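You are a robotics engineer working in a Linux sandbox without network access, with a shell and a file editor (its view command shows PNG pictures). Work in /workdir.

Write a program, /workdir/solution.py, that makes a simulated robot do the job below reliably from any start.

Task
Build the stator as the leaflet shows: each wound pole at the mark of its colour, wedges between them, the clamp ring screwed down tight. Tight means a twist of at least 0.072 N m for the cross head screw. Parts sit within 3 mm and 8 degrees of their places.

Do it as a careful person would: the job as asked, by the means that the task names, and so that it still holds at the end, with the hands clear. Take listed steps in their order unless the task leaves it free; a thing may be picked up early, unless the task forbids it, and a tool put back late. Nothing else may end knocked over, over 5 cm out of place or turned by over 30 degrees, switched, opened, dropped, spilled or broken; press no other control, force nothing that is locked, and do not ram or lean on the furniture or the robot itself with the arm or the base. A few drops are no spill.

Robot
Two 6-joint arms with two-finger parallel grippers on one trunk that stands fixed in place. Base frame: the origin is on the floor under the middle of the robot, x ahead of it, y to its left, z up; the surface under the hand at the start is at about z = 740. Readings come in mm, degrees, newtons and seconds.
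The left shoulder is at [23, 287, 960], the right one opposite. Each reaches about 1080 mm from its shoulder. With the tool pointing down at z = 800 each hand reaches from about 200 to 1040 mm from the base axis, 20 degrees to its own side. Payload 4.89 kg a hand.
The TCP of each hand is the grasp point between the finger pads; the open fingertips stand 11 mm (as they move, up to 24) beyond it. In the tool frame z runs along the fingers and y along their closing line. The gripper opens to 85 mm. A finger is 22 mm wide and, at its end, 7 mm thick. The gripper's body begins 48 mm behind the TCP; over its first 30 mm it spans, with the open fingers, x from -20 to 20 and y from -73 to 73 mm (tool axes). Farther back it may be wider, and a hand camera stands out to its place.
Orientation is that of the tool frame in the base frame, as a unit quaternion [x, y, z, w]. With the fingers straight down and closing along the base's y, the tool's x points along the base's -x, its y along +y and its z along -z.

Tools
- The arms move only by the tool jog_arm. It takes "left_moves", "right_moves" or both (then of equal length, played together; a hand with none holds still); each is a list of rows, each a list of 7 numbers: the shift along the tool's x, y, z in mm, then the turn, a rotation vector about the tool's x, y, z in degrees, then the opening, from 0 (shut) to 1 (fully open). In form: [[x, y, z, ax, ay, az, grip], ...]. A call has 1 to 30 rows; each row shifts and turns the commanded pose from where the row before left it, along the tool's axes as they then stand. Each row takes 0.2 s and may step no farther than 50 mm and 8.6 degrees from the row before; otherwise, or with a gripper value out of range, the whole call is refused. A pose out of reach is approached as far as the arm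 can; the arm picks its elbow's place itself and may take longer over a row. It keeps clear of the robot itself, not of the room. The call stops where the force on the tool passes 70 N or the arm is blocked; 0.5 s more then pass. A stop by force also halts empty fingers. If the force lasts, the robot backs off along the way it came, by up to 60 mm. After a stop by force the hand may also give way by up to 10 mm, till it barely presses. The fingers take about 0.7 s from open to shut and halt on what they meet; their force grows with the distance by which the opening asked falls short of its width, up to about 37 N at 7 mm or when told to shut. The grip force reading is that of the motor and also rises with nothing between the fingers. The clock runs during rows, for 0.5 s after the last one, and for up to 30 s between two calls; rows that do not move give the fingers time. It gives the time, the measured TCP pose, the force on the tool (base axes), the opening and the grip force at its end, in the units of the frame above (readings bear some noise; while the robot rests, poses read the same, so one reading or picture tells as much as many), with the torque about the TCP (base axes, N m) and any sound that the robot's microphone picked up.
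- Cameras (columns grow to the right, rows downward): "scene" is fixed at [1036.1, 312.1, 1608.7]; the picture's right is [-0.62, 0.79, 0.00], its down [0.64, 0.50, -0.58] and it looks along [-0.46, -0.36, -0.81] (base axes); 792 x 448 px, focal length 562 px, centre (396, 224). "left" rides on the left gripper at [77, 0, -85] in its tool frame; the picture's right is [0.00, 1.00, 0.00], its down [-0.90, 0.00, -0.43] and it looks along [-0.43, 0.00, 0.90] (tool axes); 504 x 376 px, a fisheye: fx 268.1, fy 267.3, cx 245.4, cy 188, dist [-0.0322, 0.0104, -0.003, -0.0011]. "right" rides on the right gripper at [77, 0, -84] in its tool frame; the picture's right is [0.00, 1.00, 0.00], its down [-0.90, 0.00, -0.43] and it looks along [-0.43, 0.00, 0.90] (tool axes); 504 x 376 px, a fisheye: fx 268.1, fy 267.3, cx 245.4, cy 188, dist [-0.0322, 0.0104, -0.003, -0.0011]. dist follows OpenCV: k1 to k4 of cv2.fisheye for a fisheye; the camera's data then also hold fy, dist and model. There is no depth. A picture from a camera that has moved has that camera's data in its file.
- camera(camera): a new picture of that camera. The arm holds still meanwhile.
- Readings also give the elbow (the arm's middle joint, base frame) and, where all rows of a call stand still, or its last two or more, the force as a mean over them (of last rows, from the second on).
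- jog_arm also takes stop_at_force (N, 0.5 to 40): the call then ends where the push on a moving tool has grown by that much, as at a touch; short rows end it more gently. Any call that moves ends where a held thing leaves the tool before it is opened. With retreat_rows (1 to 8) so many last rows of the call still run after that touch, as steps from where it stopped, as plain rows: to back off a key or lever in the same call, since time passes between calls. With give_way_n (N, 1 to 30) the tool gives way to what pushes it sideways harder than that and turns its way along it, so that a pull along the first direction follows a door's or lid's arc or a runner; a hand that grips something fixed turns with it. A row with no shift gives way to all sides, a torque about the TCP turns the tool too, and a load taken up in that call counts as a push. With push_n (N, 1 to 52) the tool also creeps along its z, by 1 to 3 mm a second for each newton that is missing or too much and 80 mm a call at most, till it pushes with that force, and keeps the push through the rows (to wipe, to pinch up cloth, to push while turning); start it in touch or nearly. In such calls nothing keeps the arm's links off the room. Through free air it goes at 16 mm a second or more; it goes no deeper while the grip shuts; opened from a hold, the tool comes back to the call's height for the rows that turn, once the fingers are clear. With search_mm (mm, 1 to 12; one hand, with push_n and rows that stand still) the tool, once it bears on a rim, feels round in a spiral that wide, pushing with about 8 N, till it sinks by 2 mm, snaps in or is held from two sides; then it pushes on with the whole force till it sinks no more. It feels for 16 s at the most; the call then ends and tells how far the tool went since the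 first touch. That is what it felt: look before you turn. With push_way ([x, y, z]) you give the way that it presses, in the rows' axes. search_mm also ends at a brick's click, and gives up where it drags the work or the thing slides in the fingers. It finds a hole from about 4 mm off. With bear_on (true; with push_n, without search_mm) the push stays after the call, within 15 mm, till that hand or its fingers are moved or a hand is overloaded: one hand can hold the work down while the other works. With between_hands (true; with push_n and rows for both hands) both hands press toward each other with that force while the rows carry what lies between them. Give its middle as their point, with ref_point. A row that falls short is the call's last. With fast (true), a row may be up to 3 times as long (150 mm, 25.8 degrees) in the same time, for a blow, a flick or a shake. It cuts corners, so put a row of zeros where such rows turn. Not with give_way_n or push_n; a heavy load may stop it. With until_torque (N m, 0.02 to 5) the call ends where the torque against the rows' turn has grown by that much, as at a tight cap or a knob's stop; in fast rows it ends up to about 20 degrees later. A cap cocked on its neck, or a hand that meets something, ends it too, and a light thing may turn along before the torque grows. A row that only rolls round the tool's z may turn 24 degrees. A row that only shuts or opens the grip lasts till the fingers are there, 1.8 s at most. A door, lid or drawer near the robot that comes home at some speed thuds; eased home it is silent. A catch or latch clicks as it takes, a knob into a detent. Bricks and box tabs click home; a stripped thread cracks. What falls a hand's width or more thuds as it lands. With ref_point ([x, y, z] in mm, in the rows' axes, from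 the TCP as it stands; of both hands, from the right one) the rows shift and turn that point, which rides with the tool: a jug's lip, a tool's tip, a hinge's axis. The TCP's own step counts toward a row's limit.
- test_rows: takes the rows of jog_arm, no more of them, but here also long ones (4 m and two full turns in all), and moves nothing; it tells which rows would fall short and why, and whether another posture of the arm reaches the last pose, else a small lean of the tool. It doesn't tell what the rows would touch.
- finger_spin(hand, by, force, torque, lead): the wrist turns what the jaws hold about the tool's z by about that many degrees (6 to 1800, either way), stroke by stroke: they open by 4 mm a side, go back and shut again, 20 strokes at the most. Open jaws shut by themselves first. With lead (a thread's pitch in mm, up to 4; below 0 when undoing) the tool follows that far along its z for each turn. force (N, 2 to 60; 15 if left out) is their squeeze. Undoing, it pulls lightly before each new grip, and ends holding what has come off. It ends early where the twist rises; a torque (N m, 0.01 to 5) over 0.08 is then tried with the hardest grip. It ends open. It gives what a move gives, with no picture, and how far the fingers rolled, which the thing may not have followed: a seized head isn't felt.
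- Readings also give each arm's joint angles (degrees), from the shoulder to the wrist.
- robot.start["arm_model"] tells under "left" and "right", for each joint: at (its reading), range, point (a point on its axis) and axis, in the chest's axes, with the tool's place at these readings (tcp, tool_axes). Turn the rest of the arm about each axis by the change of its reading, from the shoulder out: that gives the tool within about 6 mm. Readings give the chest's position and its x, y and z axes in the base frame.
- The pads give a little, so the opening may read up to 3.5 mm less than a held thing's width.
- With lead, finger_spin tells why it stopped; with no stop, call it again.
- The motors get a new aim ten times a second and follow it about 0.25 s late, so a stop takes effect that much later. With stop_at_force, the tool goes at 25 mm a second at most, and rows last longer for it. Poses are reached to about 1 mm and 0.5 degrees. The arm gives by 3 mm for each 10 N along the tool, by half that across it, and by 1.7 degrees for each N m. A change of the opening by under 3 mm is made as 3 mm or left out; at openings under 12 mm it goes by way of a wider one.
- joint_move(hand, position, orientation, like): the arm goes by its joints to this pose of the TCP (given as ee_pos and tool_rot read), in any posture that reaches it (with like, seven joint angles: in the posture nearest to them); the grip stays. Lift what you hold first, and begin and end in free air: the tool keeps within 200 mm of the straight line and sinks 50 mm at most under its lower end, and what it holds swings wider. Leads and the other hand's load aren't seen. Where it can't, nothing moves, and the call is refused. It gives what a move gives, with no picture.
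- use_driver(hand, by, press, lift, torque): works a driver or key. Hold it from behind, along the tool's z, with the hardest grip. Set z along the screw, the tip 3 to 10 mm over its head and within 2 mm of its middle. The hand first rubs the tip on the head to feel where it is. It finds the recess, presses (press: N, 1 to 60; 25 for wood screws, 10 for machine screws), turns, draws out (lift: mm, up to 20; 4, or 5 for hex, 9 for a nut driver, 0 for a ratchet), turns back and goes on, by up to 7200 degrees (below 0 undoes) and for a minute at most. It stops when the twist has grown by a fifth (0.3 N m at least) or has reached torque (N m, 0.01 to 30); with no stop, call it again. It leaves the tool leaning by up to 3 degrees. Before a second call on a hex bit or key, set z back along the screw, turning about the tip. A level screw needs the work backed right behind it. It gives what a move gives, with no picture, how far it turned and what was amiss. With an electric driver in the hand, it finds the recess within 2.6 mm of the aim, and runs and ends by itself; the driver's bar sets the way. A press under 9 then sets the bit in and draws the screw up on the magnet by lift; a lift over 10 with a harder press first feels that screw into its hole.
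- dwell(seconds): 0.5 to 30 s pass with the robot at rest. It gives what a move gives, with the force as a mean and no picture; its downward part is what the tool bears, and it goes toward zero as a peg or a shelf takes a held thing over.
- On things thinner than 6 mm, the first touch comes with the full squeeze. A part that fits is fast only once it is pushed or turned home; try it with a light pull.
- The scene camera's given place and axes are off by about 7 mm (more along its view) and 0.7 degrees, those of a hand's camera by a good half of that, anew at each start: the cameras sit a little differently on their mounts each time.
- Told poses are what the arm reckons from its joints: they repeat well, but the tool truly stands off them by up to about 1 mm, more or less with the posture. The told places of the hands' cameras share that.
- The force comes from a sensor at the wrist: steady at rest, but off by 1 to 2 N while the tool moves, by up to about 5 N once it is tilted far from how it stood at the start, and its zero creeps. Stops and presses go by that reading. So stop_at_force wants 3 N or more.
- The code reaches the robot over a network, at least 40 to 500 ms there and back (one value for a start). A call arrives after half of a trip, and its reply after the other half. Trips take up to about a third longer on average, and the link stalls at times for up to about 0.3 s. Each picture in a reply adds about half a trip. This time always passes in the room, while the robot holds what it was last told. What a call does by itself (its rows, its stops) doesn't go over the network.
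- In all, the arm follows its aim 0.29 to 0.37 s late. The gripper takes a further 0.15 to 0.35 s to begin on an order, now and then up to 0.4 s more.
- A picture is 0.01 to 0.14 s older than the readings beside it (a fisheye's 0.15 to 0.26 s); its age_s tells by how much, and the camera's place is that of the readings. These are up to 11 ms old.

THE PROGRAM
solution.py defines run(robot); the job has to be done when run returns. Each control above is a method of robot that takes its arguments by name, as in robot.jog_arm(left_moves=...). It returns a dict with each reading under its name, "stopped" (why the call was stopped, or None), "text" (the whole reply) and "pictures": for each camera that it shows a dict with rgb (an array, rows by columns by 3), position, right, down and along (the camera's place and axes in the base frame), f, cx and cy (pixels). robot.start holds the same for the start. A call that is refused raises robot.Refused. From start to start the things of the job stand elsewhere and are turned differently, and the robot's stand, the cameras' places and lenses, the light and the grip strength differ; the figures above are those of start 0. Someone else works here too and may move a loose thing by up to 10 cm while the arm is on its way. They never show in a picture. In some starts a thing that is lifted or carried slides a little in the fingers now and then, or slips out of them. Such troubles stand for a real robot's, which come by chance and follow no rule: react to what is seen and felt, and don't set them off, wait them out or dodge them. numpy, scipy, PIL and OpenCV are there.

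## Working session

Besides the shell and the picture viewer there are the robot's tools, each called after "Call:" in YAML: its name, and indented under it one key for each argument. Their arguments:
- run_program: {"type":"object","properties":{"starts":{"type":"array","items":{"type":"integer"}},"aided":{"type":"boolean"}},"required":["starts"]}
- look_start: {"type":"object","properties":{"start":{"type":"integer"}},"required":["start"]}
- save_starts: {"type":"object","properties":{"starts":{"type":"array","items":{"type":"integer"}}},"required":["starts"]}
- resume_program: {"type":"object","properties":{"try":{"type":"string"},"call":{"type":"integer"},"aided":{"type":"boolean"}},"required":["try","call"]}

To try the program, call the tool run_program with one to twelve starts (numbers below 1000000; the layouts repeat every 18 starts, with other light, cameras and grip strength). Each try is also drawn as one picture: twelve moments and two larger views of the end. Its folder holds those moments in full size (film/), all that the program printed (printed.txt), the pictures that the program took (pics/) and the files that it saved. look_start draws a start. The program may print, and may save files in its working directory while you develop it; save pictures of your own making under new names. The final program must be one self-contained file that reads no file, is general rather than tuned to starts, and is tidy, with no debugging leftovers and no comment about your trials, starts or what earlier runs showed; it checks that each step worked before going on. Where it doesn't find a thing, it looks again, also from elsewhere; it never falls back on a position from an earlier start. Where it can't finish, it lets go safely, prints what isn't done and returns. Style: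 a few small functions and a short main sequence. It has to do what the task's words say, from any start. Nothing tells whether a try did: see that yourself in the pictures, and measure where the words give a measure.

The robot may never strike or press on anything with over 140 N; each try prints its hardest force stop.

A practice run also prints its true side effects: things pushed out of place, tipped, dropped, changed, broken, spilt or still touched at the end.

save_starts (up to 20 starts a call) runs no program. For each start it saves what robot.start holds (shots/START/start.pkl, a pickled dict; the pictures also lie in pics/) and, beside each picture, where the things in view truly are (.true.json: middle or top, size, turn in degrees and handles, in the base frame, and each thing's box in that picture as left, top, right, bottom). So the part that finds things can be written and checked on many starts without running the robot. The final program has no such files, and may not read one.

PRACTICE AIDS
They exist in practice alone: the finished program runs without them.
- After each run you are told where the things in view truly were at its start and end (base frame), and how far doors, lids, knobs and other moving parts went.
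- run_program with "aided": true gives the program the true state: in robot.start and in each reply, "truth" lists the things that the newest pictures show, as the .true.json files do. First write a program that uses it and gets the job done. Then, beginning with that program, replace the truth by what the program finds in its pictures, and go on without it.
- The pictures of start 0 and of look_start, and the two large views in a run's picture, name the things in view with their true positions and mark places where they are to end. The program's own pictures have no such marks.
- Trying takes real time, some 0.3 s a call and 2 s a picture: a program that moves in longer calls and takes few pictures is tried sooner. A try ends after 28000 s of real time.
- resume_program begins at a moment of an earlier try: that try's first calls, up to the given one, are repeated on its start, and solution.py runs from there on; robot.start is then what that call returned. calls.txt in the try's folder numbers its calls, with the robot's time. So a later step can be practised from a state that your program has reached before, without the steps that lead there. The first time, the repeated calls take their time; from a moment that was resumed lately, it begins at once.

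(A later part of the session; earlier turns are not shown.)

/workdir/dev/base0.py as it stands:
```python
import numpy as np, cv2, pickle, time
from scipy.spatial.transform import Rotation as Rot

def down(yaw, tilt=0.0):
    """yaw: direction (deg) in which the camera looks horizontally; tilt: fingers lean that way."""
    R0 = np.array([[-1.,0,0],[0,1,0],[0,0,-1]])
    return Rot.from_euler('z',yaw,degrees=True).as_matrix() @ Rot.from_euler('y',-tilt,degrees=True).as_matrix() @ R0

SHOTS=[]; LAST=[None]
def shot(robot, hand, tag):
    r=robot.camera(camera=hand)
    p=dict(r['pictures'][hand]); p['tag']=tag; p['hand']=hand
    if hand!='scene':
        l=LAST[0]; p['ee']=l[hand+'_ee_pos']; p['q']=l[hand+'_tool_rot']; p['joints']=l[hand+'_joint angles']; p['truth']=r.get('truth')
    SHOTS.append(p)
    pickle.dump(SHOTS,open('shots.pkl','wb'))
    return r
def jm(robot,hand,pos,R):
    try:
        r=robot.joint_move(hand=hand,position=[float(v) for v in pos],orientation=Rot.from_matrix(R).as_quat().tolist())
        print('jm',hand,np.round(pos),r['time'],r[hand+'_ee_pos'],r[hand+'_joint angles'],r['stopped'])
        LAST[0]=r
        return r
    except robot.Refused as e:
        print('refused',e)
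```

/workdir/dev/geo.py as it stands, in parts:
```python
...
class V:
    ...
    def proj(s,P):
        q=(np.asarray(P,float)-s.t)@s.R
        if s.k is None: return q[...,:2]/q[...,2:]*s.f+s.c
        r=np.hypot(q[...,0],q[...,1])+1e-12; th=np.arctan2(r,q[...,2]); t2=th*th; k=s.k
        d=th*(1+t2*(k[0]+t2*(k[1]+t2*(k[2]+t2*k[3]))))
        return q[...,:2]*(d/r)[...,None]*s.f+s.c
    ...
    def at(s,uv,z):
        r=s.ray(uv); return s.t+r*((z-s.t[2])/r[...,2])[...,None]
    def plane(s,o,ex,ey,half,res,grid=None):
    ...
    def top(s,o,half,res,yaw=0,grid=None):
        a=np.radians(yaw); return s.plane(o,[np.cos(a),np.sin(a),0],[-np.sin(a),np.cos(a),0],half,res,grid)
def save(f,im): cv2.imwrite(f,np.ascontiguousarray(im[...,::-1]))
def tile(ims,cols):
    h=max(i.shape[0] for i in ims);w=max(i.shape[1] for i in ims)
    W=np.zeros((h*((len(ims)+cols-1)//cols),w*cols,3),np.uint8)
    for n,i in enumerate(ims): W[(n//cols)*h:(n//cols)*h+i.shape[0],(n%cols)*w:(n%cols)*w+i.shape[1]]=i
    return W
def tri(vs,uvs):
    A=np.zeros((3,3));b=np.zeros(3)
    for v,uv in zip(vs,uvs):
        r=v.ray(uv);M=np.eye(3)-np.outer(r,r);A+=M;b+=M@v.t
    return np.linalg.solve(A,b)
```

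View /tmp/a.png

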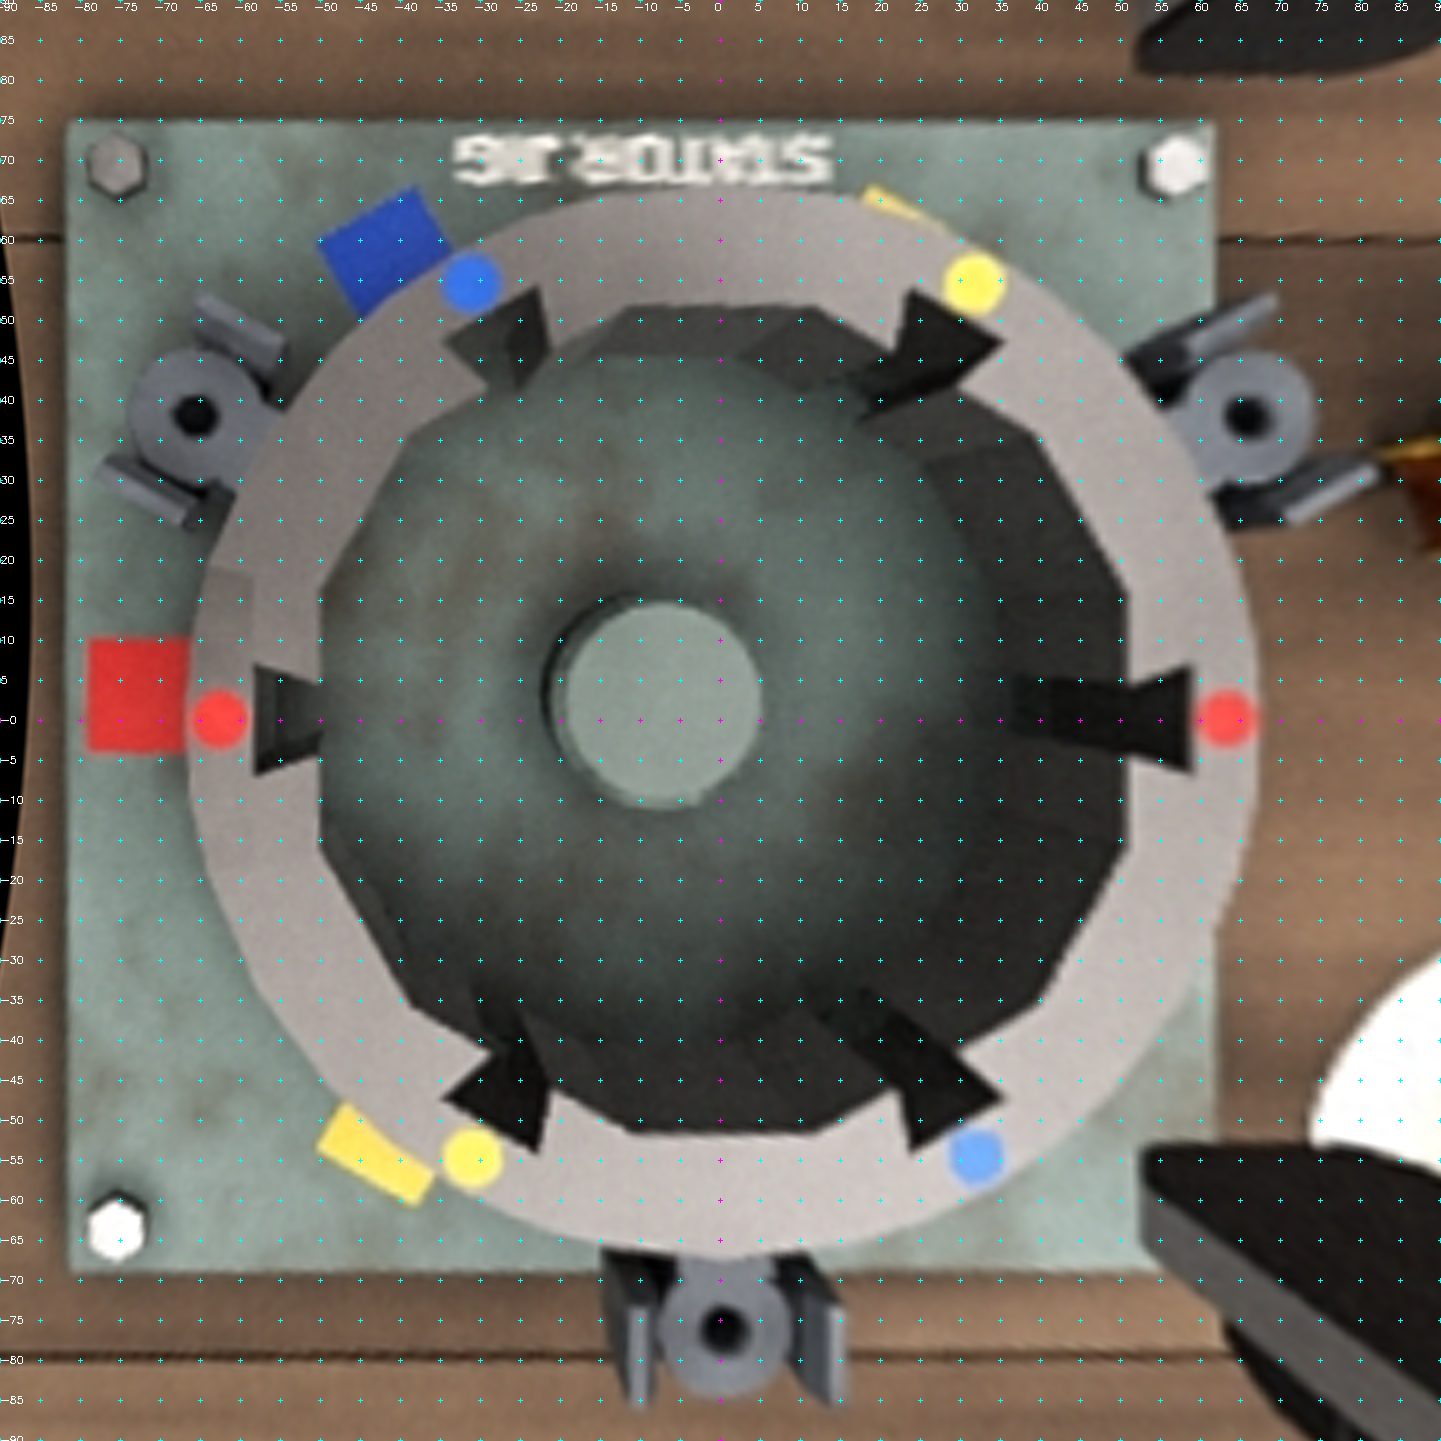

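```bash
cd /workdir; cat > /tmp/c2.py <<'EOF'
import sys; sys.path.insert(0,'/workdir/dev')
from geo import *
S=pickle.load(open('/workdir/runs/004_start1/shots.pkl','rb')); x=np.load('/tmp/c1.npy')
vs=[V(s,x[:6]) for s in S]
a=lambda u,v:(503-u/3,375-v/3); b=lambda u,v:(503-(u-1008)/2,375-(v-752)/2)
for n,p,q in [('top near',a(994,170),b(1876,880)),('bot near',a(996,706),b(1890,1206)),('bot far',a(292,657),b(1423,1196)),('stand top',a(65,775),b(1314,1312)),('handle low',a(22,700),b(1292,1254))]:
    P=tri([vs[0],vs[2]],[p,q]); print(n,P.round(), (vs[0].proj(P)-p).round(1))
print(vs[0].at(a(996,706),742),vs[0].at(a(292,657),742), vs[2].at(b(1423,1196),742),vs[2].at(b(1890,1206),742))
sc=V(S[11]); 
P=tri([vs[2],sc],[b(1447,862),(898-792,208)]);print('top far',P)
P=tri([vs[0],sc],[a(994,170),(1030-792,99)]);print('top near',P)
print('table edge', vs[8].at((862/2,20),740), vs[6].at((840/2,20),740), vs[10].at((63/2,30),740), vs[0].at(a(1165,500),740))
EOF
python3 /tmp/c2.py
cat dev/base0.py > solution.py; cat >> solution.py <<'EOF'
def view(robot,h,target,yaw,tilt,dist,tag,off=0):
    R=down(yaw,tilt)
    along=R@np.array([-0.43,0,0.9]); along=Rot.from_rotvec(R[:,1]*np.radians(off)).apply(along)
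    pos=np.array(target)-along*dist-R@np.array([77,0,-85])
    l=LAST[0] or robot.start
    p0=np.array(l[h+'_ee_pos']); R0=Rot.from_quat(l[h+'_tool_rot']).as_matrix()
    if p0[2]<900: jm(robot,h,(p0[0],p0[1],900),R0)
    jm(robot,h,(pos[0],pos[1],max(900,pos[2])),R)
    jm(robot,h,pos,R); shot(robot,h,tag)
def run(robot):
    h='left'
    view(robot,h,(660,-115,786),-40,0,150,'housing',10)
    view(robot,h,(743,95,790),-29,0,110,'pole top',25)
    view(robot,h,(743,95,775),-29,25,135,'pole side',0)
    view(robot,h,(743,95,775),-119,35,140,'pole shoe',0)
    view(robot,h,(743,95,775),61,15,135,'pole dove',0)
    view(robot,h,(500,6,799),0,0,110,'wedge top',25)
    view(robot,h,(500,-20,780),-90,35,150,'wedge side',0)
    view(robot,h,(488,75,760),-90,0,115,'screw top',25)
    view(robot,h,(506,75,760),-90,35,135,'screw side',-3)
    view(robot,h,(453,-192,750),-60,0,160,'ring top',25)
    view(robot,h,(453,-192,750),-110,35,170,'ring side',0)
    view(robot,h,(726,-77,790),-150,30,140,'lug',0)
    view(robot,h,(818,-200,750),-50,20,175,'disc',0)
    view(robot,h,(660,-115,786),-120,0,150,'housing',10)
EOF
```

```text
top near [ 494. -463. 1011.] [0.4 5.5]
bot near [ 505. -314.  745.] [0.  0.1]
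bot far [ 923. -358.  740.] [-0.   0.2]
stand top [ 949. -177.  798.] [-0.   0.2]
handle low [ 948. -175.  843.] [ 0.  -0.3]
[ 503.63054271 -317.34093983  742.        ] [ 920.41026432 -355.28612798  742.        ] [ 922.11282488 -356.3198369   742.        ] [ 500.93044412 -317.98736887  742.        ]
top far [ 907.94173662 -517.57514032  999.57498108]
top near [ 489.20426152 -469.72250955 1003.06921309]
table edge [372.89974177 143.07427462 740.        ] [630.09649357 143.04069241 740.        ] [282.75335012 -71.91736927 740.        ] [ 279.67956153 -578.47068296  740.        ]
```

Call:
run_program:
  starts: [1]

```text
start 1: the program ran to its end; ended at 67 s after 55 calls; force stops 1, the hardest at 70 N; side effects: none; picture: runs/005_start1/film.png
truly, at the start (base frame, mm): insulating disc middle [818.0, -200.0, 749.0], turned 121.0 degrees; red wound pole middle [754.0, 17.0, 768.0], turned -112.0 degrees; yellow wound pole middle [802.0, -80.0, 768.0], turned -70.0 degrees; blue wound pole middle [950.0, -95.0, 768.0], turned -57.0 degrees; red wound pole middle [862.0, -67.0, 768.0], turned -67.0 degrees; yellow wound pole middle [743.0, 95.0, 768.0], turned -119.0 degrees; blue wound pole middle [920.0, 66.0, 768.0], turned -103.0 degrees; slot wedge middle [500.0, 6.0, 771.0], turned -90.0 degrees; slot wedge middle [450.0, 6.0, 771.0], turned -90.0 degrees; slot wedge middle [400.0, 6.0, 771.0], turned -90.0 degrees; slot wedge middle [500.0, -44.0, 771.0], turned -90.0 degrees; slot wedge middle [450.0, -44.0, 771.0], turned -90.0 degrees; slot wedge middle [400.0, -44.0, 771.0], turned -90.0 degrees; clamp ring middle [453.0, -192.0, 745.0], turned -114.0 degrees; cross head screw middle [506.0, 75.0, 753.0], turned -180.0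 degrees; cross head screw middle [470.0, 75.0, 753.0], turned -180.0 degrees
truly, at the end (base frame, mm): insulating disc middle [818.0, -200.0, 749.0], turned 121.0 degrees; red wound pole middle [754.0, 17.0, 768.0], turned -112.0 degrees; yellow wound pole middle [802.0, -80.0, 768.0], turned -70.0 degrees; blue wound pole middle [950.0, -95.0, 768.0], turned -57.0 degrees; red wound pole middle [862.0, -67.0, 768.0], turned -67.0 degrees; yellow wound pole middle [743.0, 95.0, 768.0], turned -119.0 degrees; blue wound pole middle [920.0, 66.0, 768.0], turned -103.0 degrees; slot wedge middle [500.0, 6.0, 771.0], turned -90.0 degrees; slot wedge middle [451.0, 6.0, 771.0], turned -90.0 degrees; slot wedge middle [400.0, 6.0, 771.0], turned -90.0 degrees; slot wedge middle [500.0, -44.0, 771.0], turned -90.0 degrees; slot wedge middle [450.0, -44.0, 771.0], turned -90.0 degrees; slot wedge middle [400.0, -44.0, 771.0], turned -90.0 degrees; clamp ring middle [453.0, -192.0, 745.0], turned -114.0 degrees; cross head screw middle [506.0, 75.0, 753.0], turned -180.0 degrees; cross head screw middle [470.0, 75.0, 753.0], turned -180.0 degrees
 [27.0, 28.8, 0.0, 90.3, 119.2, 89.8, 26.9] None
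jm left [500.  -2. 900.] 32.8 [500.3, -1.4, 900.3] [17.8, 19.0, 0.0, 117.5, 148.6, 56.8, -68.3] None
jm left [500.  -2. 828.] 34.0 [499.8, -1.4, 828.4] [17.9, 27.6, 0.0, 119.8, 159.4, 57.0, -68.5] None
jm left [500.  -1. 900.] 35.4 [500.0, -1.2, 899.9] [17.9, 19.0, 0.0, 117.5, 148.6, 57.1, -68.4] None
jm left [488.  -1. 900.] 37.0 [487.8, -1.1, 900.0] [31.6, 21.6, 0.0, 101.3, 122.8, 89.9, -58.2] None
jm left [488.  -1. 790.] 38.4 [489.6, -1.6, 808.8] [31.6, 29.9, 0.0, 105.0, 134.3, 90.0, -58.3] stopped (left hand): the force on the tool passed its limit at 70 N (the readings are from after the stop); the commanded pose is now the measured one
jm left [490.  -2. 900.] 39.7 [489.4, -1.5, 899.4] [31.6, 21.9, 0.0, 100.8, 122.3, 90.0, -58.3] None
jm left [506.  84. 900.] 41.4 [506.3, 83.6, 900.0] [8.0, 13.6, 0.0, 122.8, 141.9, 55.5, -80.5] None
jm left [506.  84. 795.] 42.7 [506.3, 83.3, 794.7] [8.0, 27.8, 0.0, 126.1, 159.2, 55.5, -80.5] None
jm left [506.  83. 900.] 44.2 [506.4, 83.4, 900.4] [8.1, 13.6, 0.0, 122.8, 141.9, 55.5, -80.4] None
jm left [ 491. -257.  900.] 46.6 [490.5, -257.1, 900.1] [48.0, 47.6, 0.0, 57.8, 105.2, 90.1, -12.1] None
jm left [ 491. -257.  825.] 47.7 [490.9, -257.3, 824.8] [47.9, 51.6, 0.0, 62.0, 113.4, 90.0, -12.2] None
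refused it found no way there; nothing moved
jm left [ 465. -158.  900.] 50.2 [465.1, -157.8, 900.4] [32.5, 30.5, 0.0, 97.9, 137.0, 55.8, -74.8] None
jm left [ 465. -158.  808.] 51.4 [465.2, -158.6, 807.5] [32.5, 39.3, 0.0, 100.2, 148.0, 55.7, -74.9] None
jm left [ 465. -159.  900.] 52.8 [465.6, -158.5, 900.1] [32.5, 30.6, 0.0, 97.7, 136.9, 55.8, -74.8] None
jm left [731. -74. 900.] 55.3 [731.0, -74.1, 899.7] [20.5, 67.5, 0.0, 19.5, 66.9, 67.1, -133.6] None
jm left [731. -74. 834.] 56.5 [730.9, -73.7, 834.3] [20.4, 68.1, 0.0, 27.8, 75.7, 67.1, -133.7] None
jm left [731. -74. 900.] 57.8 [730.9, -73.5, 899.8] [20.5, 67.3, 0.0, 19.9, 67.2, 67.2, -133.6] None
jm left [ 803. -182.  900.] 61.0 [803.3, -182.4, 900.4] [29.2, 64.2, 0.0, 32.9, 115.7, 83.0, -19.7] None
jm left [ 803. -182.  819.] 62.2 [802.8, -182.0, 819.0] [29.2, 67.8, 0.0, 37.9, 124.2, 83.0, -19.8] None
jm left [ 803. -182.  900.] 63.5 [802.5, -182.0, 900.1] [29.2, 63.9, 0.0, 33.5, 116.0, 83.0, -19.8] None
jm left [ 642. -147.  900.] 65.7 [641.1, -146.7, 899.9] [34.8, 48.9, 0.0, 55.4, 104.5, 90.0, -85.2] None
jm left [ 642. -147.  845.] 66.8 [641.2, -147.2, 845.3] [34.8, 51.6, 0.0, 58.8, 110.4, 90.1, -85.1] None
```

```bash
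cd /workdir; cat > /tmp/c3.py <<'EOF'
import sys; sys.path.insert(0,'/workdir/dev')
from geo import *
S=pickle.load(open('/workdir/runs/005_start1/shots.pkl','rb')); x=np.load('/tmp/c1.npy')
vs=[V(s,x[:6]) for s in S]
def zoom(v,P,half,res,grid=None):
    P=np.array(P,float); d=P-v.t; d/=np.linalg.norm(d); ex=np.cross(d,[0,0,1.]); 
    if np.linalg.norm(ex)<0.2: ex=v.R[:,0]-d*(v.R[:,0]@d)
    ex/=np.linalg.norm(ex); ey=np.cross(ex,d)
    return v.plane(P,ex,ey,half,res,grid)
if __name__=='__main__':
  save('/tmp/a.png',tile([vs[1].top((743,95,797),22,0.07,-119,2),zoom(vs[2],(743,95,770),35,0.11),zoom(vs[3],(743,95,770),35,0.11),zoom(vs[4],(743,95,770),35,0.11)],2))
  save('/tmp/b.png',tile([vs[5].top((500,6,799),20,0.08,-90,2),zoom(vs[6],(500,6,780),35,0.14),zoom(vs[8],(506,75,758),12,0.048),zoom(vs[10],(453+7,-192+70,750),25,0.1),zoom(vs[11],(726,-77,785),25,0.1),zoom(vs[12],(818,-200,750),55,0.22)],3))
EOF
python3 /tmp/c3.py
```

```text
(no output)
```

View /tmp/a.png

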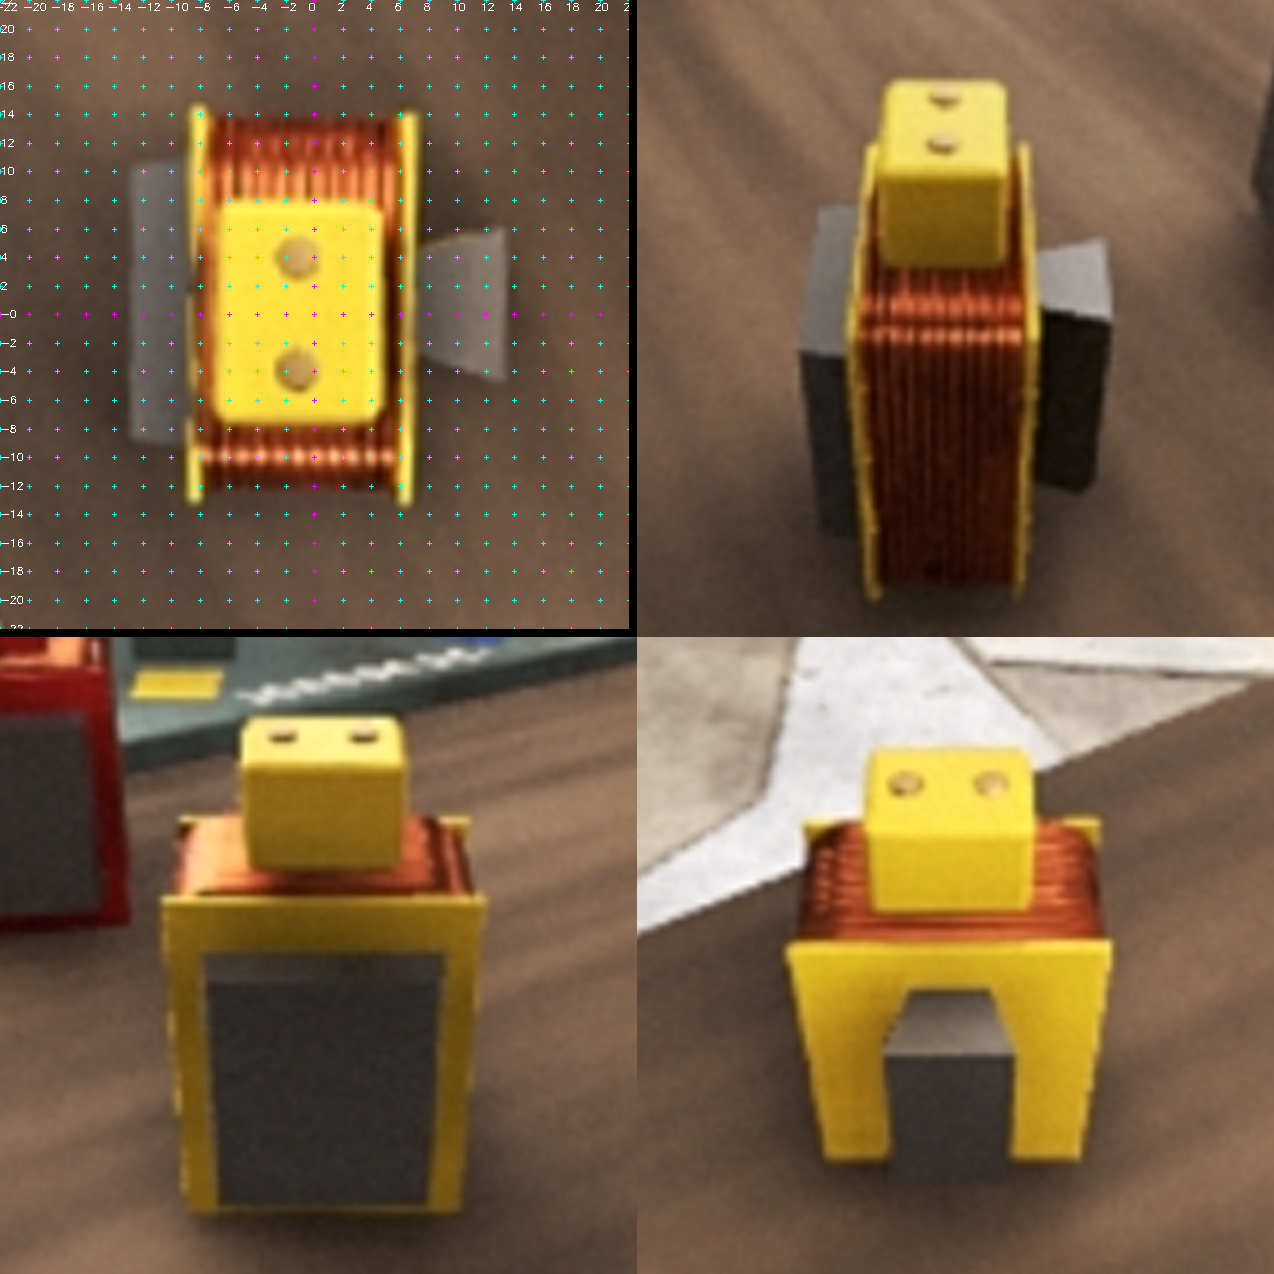

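View /tmp/b.png

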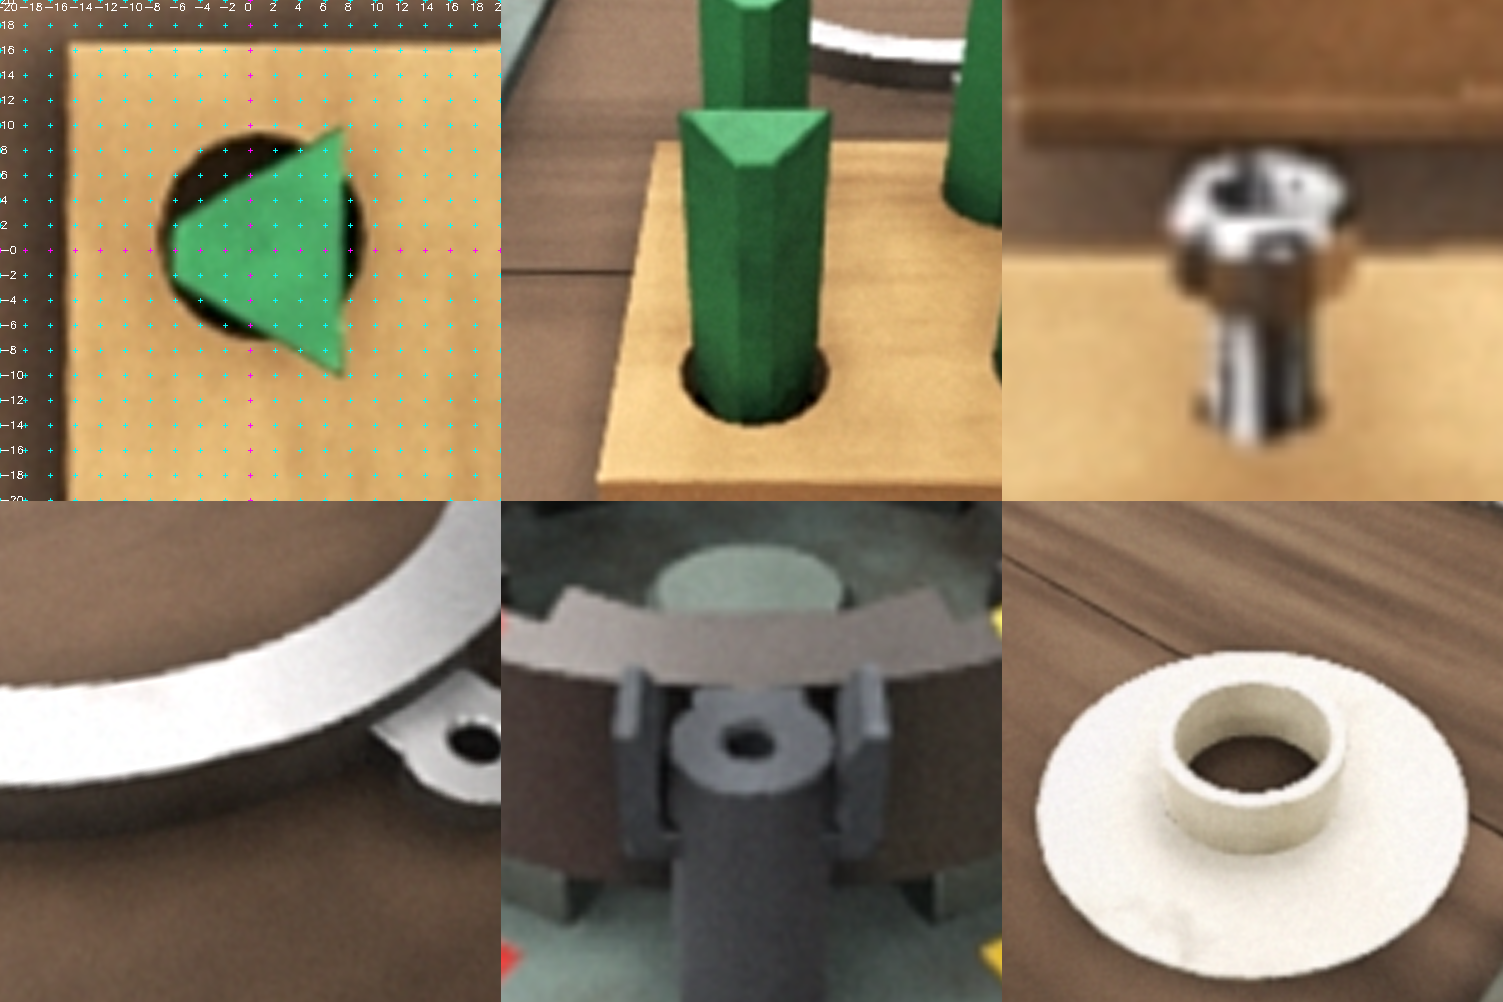

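```bash
cd /workdir; cat > /tmp/c4.py <<'EOF'
import sys; sys.path.insert(0,'/tmp')
from c3 import *
def zray(v,P,half,res,px):
    P=np.array(P,float); d=P-v.t; d/=np.linalg.norm(d); ex=np.cross(d,[0,0,1.]); ex/=np.linalg.norm(ex); ey=np.cross(ex,d)
    return v.proj(P+(px[0]*res-half)*ex+(half-px[1]*res)*ey)
a=np.radians(-119.3); Rp=Rot.from_euler('z',a).as_matrix(); O=np.array([743,95,740.])
top=lambda X,Y:(vs[1],vs[1].proj(np.array([743,95,797])+Rot.from_euler('z',-119,degrees=True).as_matrix()@np.array([X*0.07-22,22-Y*0.07,0])))
z2=lambda X,Y:(vs[2],zray(vs[2],(743,95,770),35,.11,(X-637,Y)))
z3=lambda X,Y:(vs[3],zray(vs[3],(743,95,770),35,.11,(X,Y-637)))
z4=lambda X,Y:(vs[4],zray(vs[4],(743,95,770),35,.11,(X-637,Y-637)))
def T(n,*o):
    P=tri([i[0] for i in o],[i[1] for i in o]); print(n,((P-O)@Rp).round(1),[float(np.abs(v.proj(P)-p).max().round(1)) for v,p in o])
T('pin+',top(297,258),z2(944,97),z3(283,737),z4(991,783))
T('pin-',top(297,370),z2(942,143),z3(363,737),z4(905,783))
T('dove top+',top(503,227),z2(1105,240),z4(1016,1053))
T('dove top-',top(505,383),z2(1111,318),z4(884,1053))
T('dove neck+',top(418,253),z4(993,990))
T('dove neck-',top(418,350),z2(1038,300),z4(908,990))
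T('shoe top+',top(131,162),z2(820,208),z3(202,985))
T('shoe top-',top(130,440),z2(801,352),z3(444,983))
T('flange back top+',top(418,112),z2(1030,145),z4(1112,948))
T('flange back top-',top(412,505),z2(1040,335),z4(789,950))
T('flange front top+',top(191,105),z2(867,147),z3(163,908))
T('flange front top-',top(187,503),z2(847,337),z3(486,906))
T('flange back bot-',z2(1025,598),z4(826,1158))
T('flange front bot-',z2(866,600),z3(460,1212))
T('dove bot-',z2(1088,492),z4(893,1180))
T('shoe bot-',z2(820,537),z3(428,1208))
T('block bot',z2(1003,266),z4(872,910))
# wedge
O=np.array([500,6,740.]);Rp=Rot.from_euler('z',-90,degrees=True).as_matrix()
w6=lambda X,Y:zray(vs[6],(500,6,780),35,.14,(X-501,Y))
for n,p in [('backL',(680,111)),('backR',(831,111)),('frontL',(738,164)),('frontR',(772,164))]: print(n,((vs[6].at(w6(*p),799)-O)@Rp).round(1))
for z in (752,754,756,758,760): print(z,[((vs[6].at(w6(*p),z)-O)@Rp).round(1) for p in [(681,375),(829,375),(755,425)]])
# screw
s8=lambda X,Y:zray(vs[8],(506,75,758),12,.048,(X-1002,Y))
def onplane(v,uv,P):
    P=np.array(P,float); n=P-v.t; n[2]=0; r=v.ray(uv); return (v.t+r*((P-v.t)@n)/(r@n)).round(1)
for n,p in [('topL',(1172,205)),('topR',(1350,205)),('botL',(1172,275)),('botR',(1355,270)),('shL',(1212,410)),('shR',(1312,410))]: print(n,onplane(vs[8],s8(*p),(506,75,758)))
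l=lambda X,Y:zray(vs[11],(726,-77,785),25,.1,(X-501,Y-501))
v4=V(pickle.load(open('/workdir/runs/004_start1/shots.pkl','rb'))[4],x[:6])
t4=lambda X,Y:(v4,v4.proj(x[6:9]+np.array([X*.125-90,90-Y*.125,0])))
O=np.array([x[6],x[7],740]);Rp=Rot.from_euler('z',30,degrees=True).as_matrix()
T('lug hole',t4(1249,417),(vs[11],l(748,740)))
T('cheek top outer+',t4(1272,294),(vs[11],l(888,730)))
T('cheek top outer-',t4(1380,478),(vs[11],l(614,733)))
T('cheek top inner+',t4(1182,347),(vs[11],l(880,668)))
T('boss',t4(663,707),(vs[11],l(750,590)))
O=np.array([818,-200,740]);Rp=np.eye(3)
d=lambda X,Y:zray(vs[12],(818,-200,750),55,.22,(X-1002,Y-501))
for n,p in [('hubL',(1158,745)),('hubR',(1346,745)),('inL',(1173,738)),('inR',(1330,738))]: print(n,np.linalg.norm((vs[12].at(d(*p),758)-O)[:2]).round(1))
save('/tmp/a.png',tile([vs[9].top((453,-192,750),90,0.2,-114,10),vs[9].top((453,-192,744),90,0.2,-114,10)],2))
EOF
python3 /tmp/c4.py
```

```text
pin+ [-1.   3.6 55.9] [0.8, 0.4, 0.6, 1.2]
pin- [-1.  -4.3 55.9] [0.8, 0.5, 0.5, 1.2]
dove top+ [16.3  6.2 35.8] [0.9, 0.5, 0.8]
dove top- [16.2 -6.8 36. ] [0.3, 0.7, 0.9]
dove neck+ [ 8.7  4.  35.3] [0.4, 0.4]
dove neck- [ 8.8 -4.3 36.2] [0.6, 0.7, 1.1]
shoe top+ [-15.5  11.4  36.6] [0.7, 0.4, 0.4]
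shoe top- [-15.3 -12.   36.6] [0.6, 0.4, 0.4]
flange back top+ [ 8.3 15.5 42.1] [0.3, 0.3, 0.4]
flange back top- [  8.2 -16.   42.2] [0.8, 1.0, 1.1]
flange front top+ [-10.   15.6  42. ] [1.1, 0.3, 0.8]
flange front top- [-10.1 -16.1  42.4] [0.4, 0.4, 0.5]
flange back bot- [  8.5 -16.    0.1] [0.4, 0.4]
flange front bot- [-10.1 -16.6   0.8] [0.3, 0.2]
dove bot- [15.9 -7.1  8.5] [0.4, 0.5]
shoe bot- [-15.4 -12.1   6.8] [0.2, 0.2]
block bot [ 4.9 -8.  44.1] [0.5, 0.6]
backL [ 5.3  9.3 59. ]
backR [  5.3 -10.5  59. ]
frontL [-7.7  1.6 59. ]
frontR [-7.7 -2.5 59. ]
752 [array([ 3. , 11.4, 12. ]), array([  3. , -12.7,  12. ]), array([-7.5, -0.6, 12. ])]
754 [array([ 1.1, 11.1, 14. ]), array([  1.1, -12.4,  14. ]), array([-9.3, -0.6, 14. ])]
756 [array([-0.9, 10.9, 16. ]), array([ -0.9, -12.2,  16. ]), array([-11. ,  -0.6,  16. ])]
758 [array([-2.8, 10.7, 18. ]), array([ -2.8, -11.9,  18. ]), array([-12.7,  -0.6,  18. ])]
760 [array([-4.7, 10.5, 20. ]), array([ -4.7, -11.7,  20. ]), array([-14.5,  -0.6,  20. ])]
topL [509.8  75.  760.5]
topR [501.3  75.1 760.5]
botL [509.9  75.  756.6]
botR [501.   75.1 756.9]
shL [508.   75.  748.9]
shR [503.   75.  748.9]
lug hole [76.3 -0.3 46.3] [0.0, 0.0]
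cheek top outer+ [82.  12.7 51.8] [0.2, 0.3]
cheek top outer- [ 82.2 -13.   51.8] [0.2, 0.3]
cheek top inner+ [70.2 12.6 50.8] [0.6, 0.8]
boss [ 0.  -0.4 17.4] [1.0, 0.9]
hubL 20.4
hubR 20.4
inL 17.0
inR 16.8
```

View /tmp/a.png

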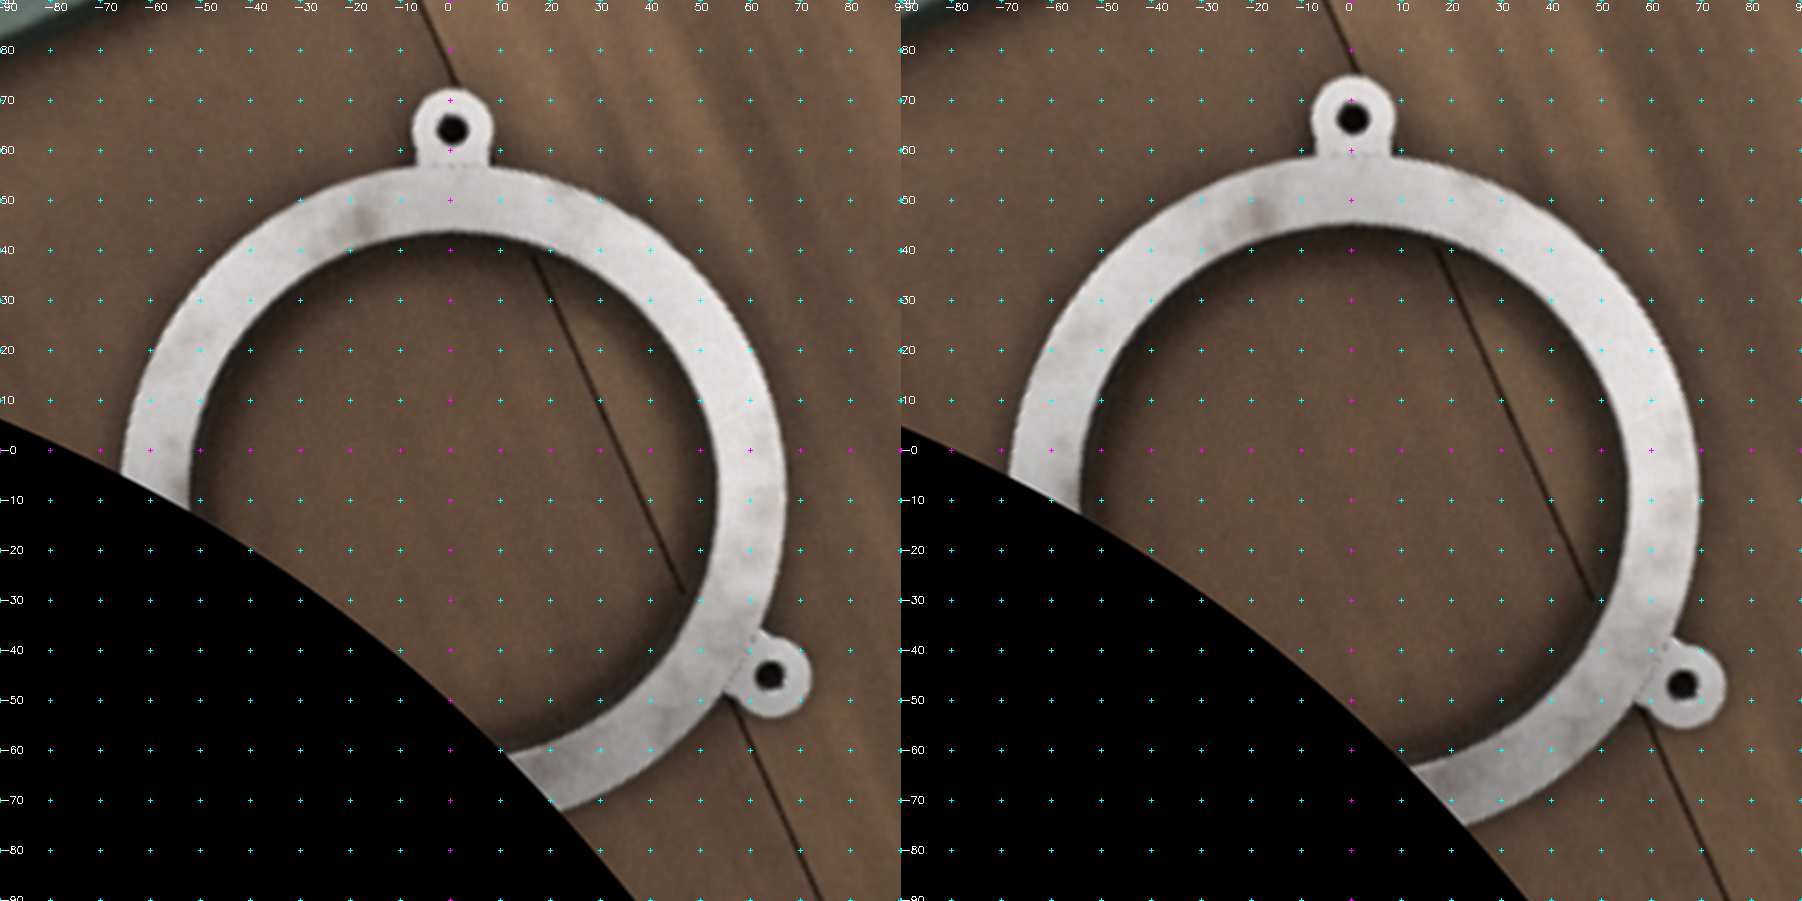

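```bash
cd /workdir; cat > dev/base1.py <<'EOF'
import numpy as np, cv2, pickle, time
from scipy.spatial.transform import Rotation as Rot
UP=np.array([0,0,1.])
FLIP=np.diag([-1.,1,-1])
def rz(a): return Rot.from_euler('z',a,degrees=True).as_matrix()
def pose(p,R=np.eye(3)):
    T=np.eye(4); T[:3,:3]=R; T[:3,3]=p; return T
def down(yaw,tilt=0.): return Rot.from_euler('ZY',[yaw,-tilt],degrees=True).as_matrix()@FLIP
def sh(T,d): return pose(T[:3,3]+d,T[:3,:3])
def tip(w): return np.sqrt(57.5**2-(37-(85.4-w)/2)**2)-33
SHOTS=[]
class Arm:
    def __init__(s,robot,name):
        s.robot=robot; s.name=name; s.side=1 if name=='right' else -1
        s.base=np.array([60,-420.*s.side,960]); s.r=robot.start; s.grip=min(1,s.width/85) if s.r[name+'_grasp_force']<10 else 0
    @property
    def T(s): return pose(s.r[s.name+'_ee_pos'],Rot.from_quat(s.r[s.name+'_tool_rot']).as_matrix())
    @property
    def width(s): return s.r[s.name+'_gripper_width']
    def log(s,tag=''):
        r=s.r;n=s.name
        e=Rot.from_matrix(s.T[:3,:3]@FLIP).as_euler('ZYX',degrees=True).round(2)
        print(f"{r['time']:.1f} {tag} {n[0]} p{r[n+'_ee_pos']} e{e} F{r[n+'_contact_force']} M{r[n+'_torque']} w{s.width} g{r[n+'_grasp_force']}",(r['stopped'] or '')[:90], {k:v for k,v in r.items() if not k.startswith(('left','right','chest','text','time','truth','pictures','stopped','arm_model'))} or '')
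    def ik(s,T):
        W=T[:3,3]-242*T[:3,2]-s.base; phi=np.arctan2(W[1],W[0])-np.arcsin(s.side*133.5/np.hypot(W[0],W[1]))
        Rh=Rot.from_euler('z',phi).as_matrix(); p,w,r=Rot.from_matrix(Rh.T@T[:3,:3]@FLIP).as_euler('YXZ')
        Q=Rh.T@W-100*np.array([np.cos(p),0,-np.sin(p)])
        return np.array([phi,Q[0],T[2,3],p,w,r]),np.hypot(Q[0],Q[2])
    def fk(s,u):
        phi,rho,z,p,w,r=u; Rh=Rot.from_euler('z',phi).as_matrix(); R=Rh@Rot.from_euler('YXZ',[p,w,r]).as_matrix()@FLIP
        P=s.base+Rh@np.array([rho+100*np.cos(p),s.side*133.5,0])+242*R[:,2]; P[2]=z; return pose(P,R)
    def play(s,Ts,**kw):
        rows=[];A=s.T
        for B in Ts:
            D=np.linalg.inv(A)@B; rows.append([*D[:3,3],*Rot.from_matrix(D[:3,:3]).as_rotvec(degrees=True),s.grip]); A=B
        for i in range(0,len(rows),30):
            s.r=s.robot.jog_arm(**{s.name+'_moves':np.array(rows[i:i+30]).tolist()},**kw)
            if s.r['stopped']: break
    def swing(s,T):
        a,b=s.ik(s.T)[0],s.ik(T)[0]; n=1
        while True:
            Ts=[s.fk(a+(b-a)*i/n) for i in range(n+1)]
            if all(np.linalg.norm(A[:3,3]-B[:3,3])<45 and Rot.from_matrix(A[:3,:3].T@B[:3,:3]).magnitude()<np.radians(8.4) for A,B in zip(Ts,Ts[1:])): break
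            n+=1
        s.play(Ts[1:])
    def line(s,T,step=30,**kw):
        A=s.T; rv=Rot.from_matrix(A[:3,:3].T@T[:3,:3]).as_rotvec(); d=T[:3,3]-A[:3,3]
        n=int(max(np.linalg.norm(d)/step,np.degrees(np.linalg.norm(rv))/8))+1
        s.play([pose(A[:3,3]+d*i/n,A[:3,:3]@Rot.from_rotvec(rv*i/n).as_matrix()) for i in range(1,n+1)],**kw)
    def exact(s,T,n=2):
        s.line(T)
        for _ in range(n):
            if np.linalg.norm(s.T[:3,3]-T[:3,3])<0.2: break
            s.line(T)
    def fingers(s,w):
        s.grip=w/85; s.play([s.T])
    def go(s,T,z=900):
        print('stretch',s.ik(T)[1].round(),np.degrees(s.ik(T)[0][5]).round())
        A=s.T
        if A[2,3]<z: s.line(sh(A,UP*(z-A[2,3])))
        s.swing(sh(T,UP*max(0,z-T[2,3]))); s.exact(T)
    def shot(s,tag='',cam=None):
        cam=cam or s.name
        r=s.robot.camera(camera=cam); p=dict(r['pictures'][cam]); p.update(tag=tag,hand=cam,T=s.T,width=s.width,truth=r.get('truth'))
        SHOTS.append(p); pickle.dump(SHOTS,open('shots.pkl','wb')); return r
def truth(r,name):
    for t in r.get('truth') or []:
        if name in t['name']: print('   TRUE',t['name'],t['centre'],t['yaw'],t['tilt'],t['foot_top_z'])
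H=np.array([660,-115,0.])
def polar(r,a,z=0): return np.array([r*np.cos(np.radians(a)),r*np.sin(np.radians(a)),z])
EOF
cat dev/base1.py > solution.py; cat >> solution.py <<'EOF'
def pole(a,p,yaw,slot,flip,err=(0,0)):
    c=np.array([*p,809.5])-polar(1.2,yaw)
    a.fingers(30)
    G=pose(c,down(yaw+flip)); a.go(sh(G,UP*25)); a.log('above'); a.exact(G); a.log('at')
    a.fingers(0); a.log('shut'); a.shot('gripped')
    P=pose(H+polar(41.1,slot,819.3)+rz(slot)@[*err,0],down(slot+flip))
    a.go(sh(P,UP*45)); a.log('over'); a.shot('over'); a.exact(sh(P,UP*33)); a.log('near'); print(P[:3,3])
    a.line(sh(P,-UP*3),step=2,stop_at_force=4); a.log('down')
    if a.T[2,3]>P[2,3]+3:
        a.shot('stuck')
        a.play([a.T]*2,push_n=8,search_mm=2); a.log('search'); print(a.r['text'][:400])
        a.line(sh(a.T,UP*(P[2,3]-3-a.T[2,3])),step=2,stop_at_force=8); a.log('down')
    a.fingers(22); a.line(sh(a.T,UP*50)); truth(a.shot('placed'),'pole')
def run(robot):
    a=Arm(robot,'right'); b=Arm(robot,'left')
    # hand seen by the other hand
    b.swing(pose((560,-20,1120),down(-90,65))); a.swing(pose((600,-200,1030),down(0))); b.shot('hand')
    a.fingers(20); a.shot('hand','left'); a.swing(pose((600,-200,1030),down(-90))); a.shot('hand','left')
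    b.swing(pose((400,400,1100),down(0)))
    a.fingers(60)
    G=pose((818,-200,744+22.5),down(10)); a.go(sh(G,UP*30),950); a.exact(G); a.log('at'); a.fingers(0); a.log('shut')
    P=pose(H+[0,0,752+22.5],down(10)); a.go(sh(P,UP*55),880); a.log('over'); a.shot('disc'); a.exact(sh(P,UP*15)); a.line(sh(P,-UP*5),step=2,stop_at_force=4); a.log('down')
    a.fingers(50); a.line(sh(a.T,UP*70)); truth(a.shot('placed'),'disc')
    pole(a,(754,17),-112,0,90)
    pole(a,(862,-67),-67,180,90)
    pole(a,(802,-80),-70,60,90)
    pole(a,(743,95),-119,240,90)
EOF
```

```text
(no output)
```

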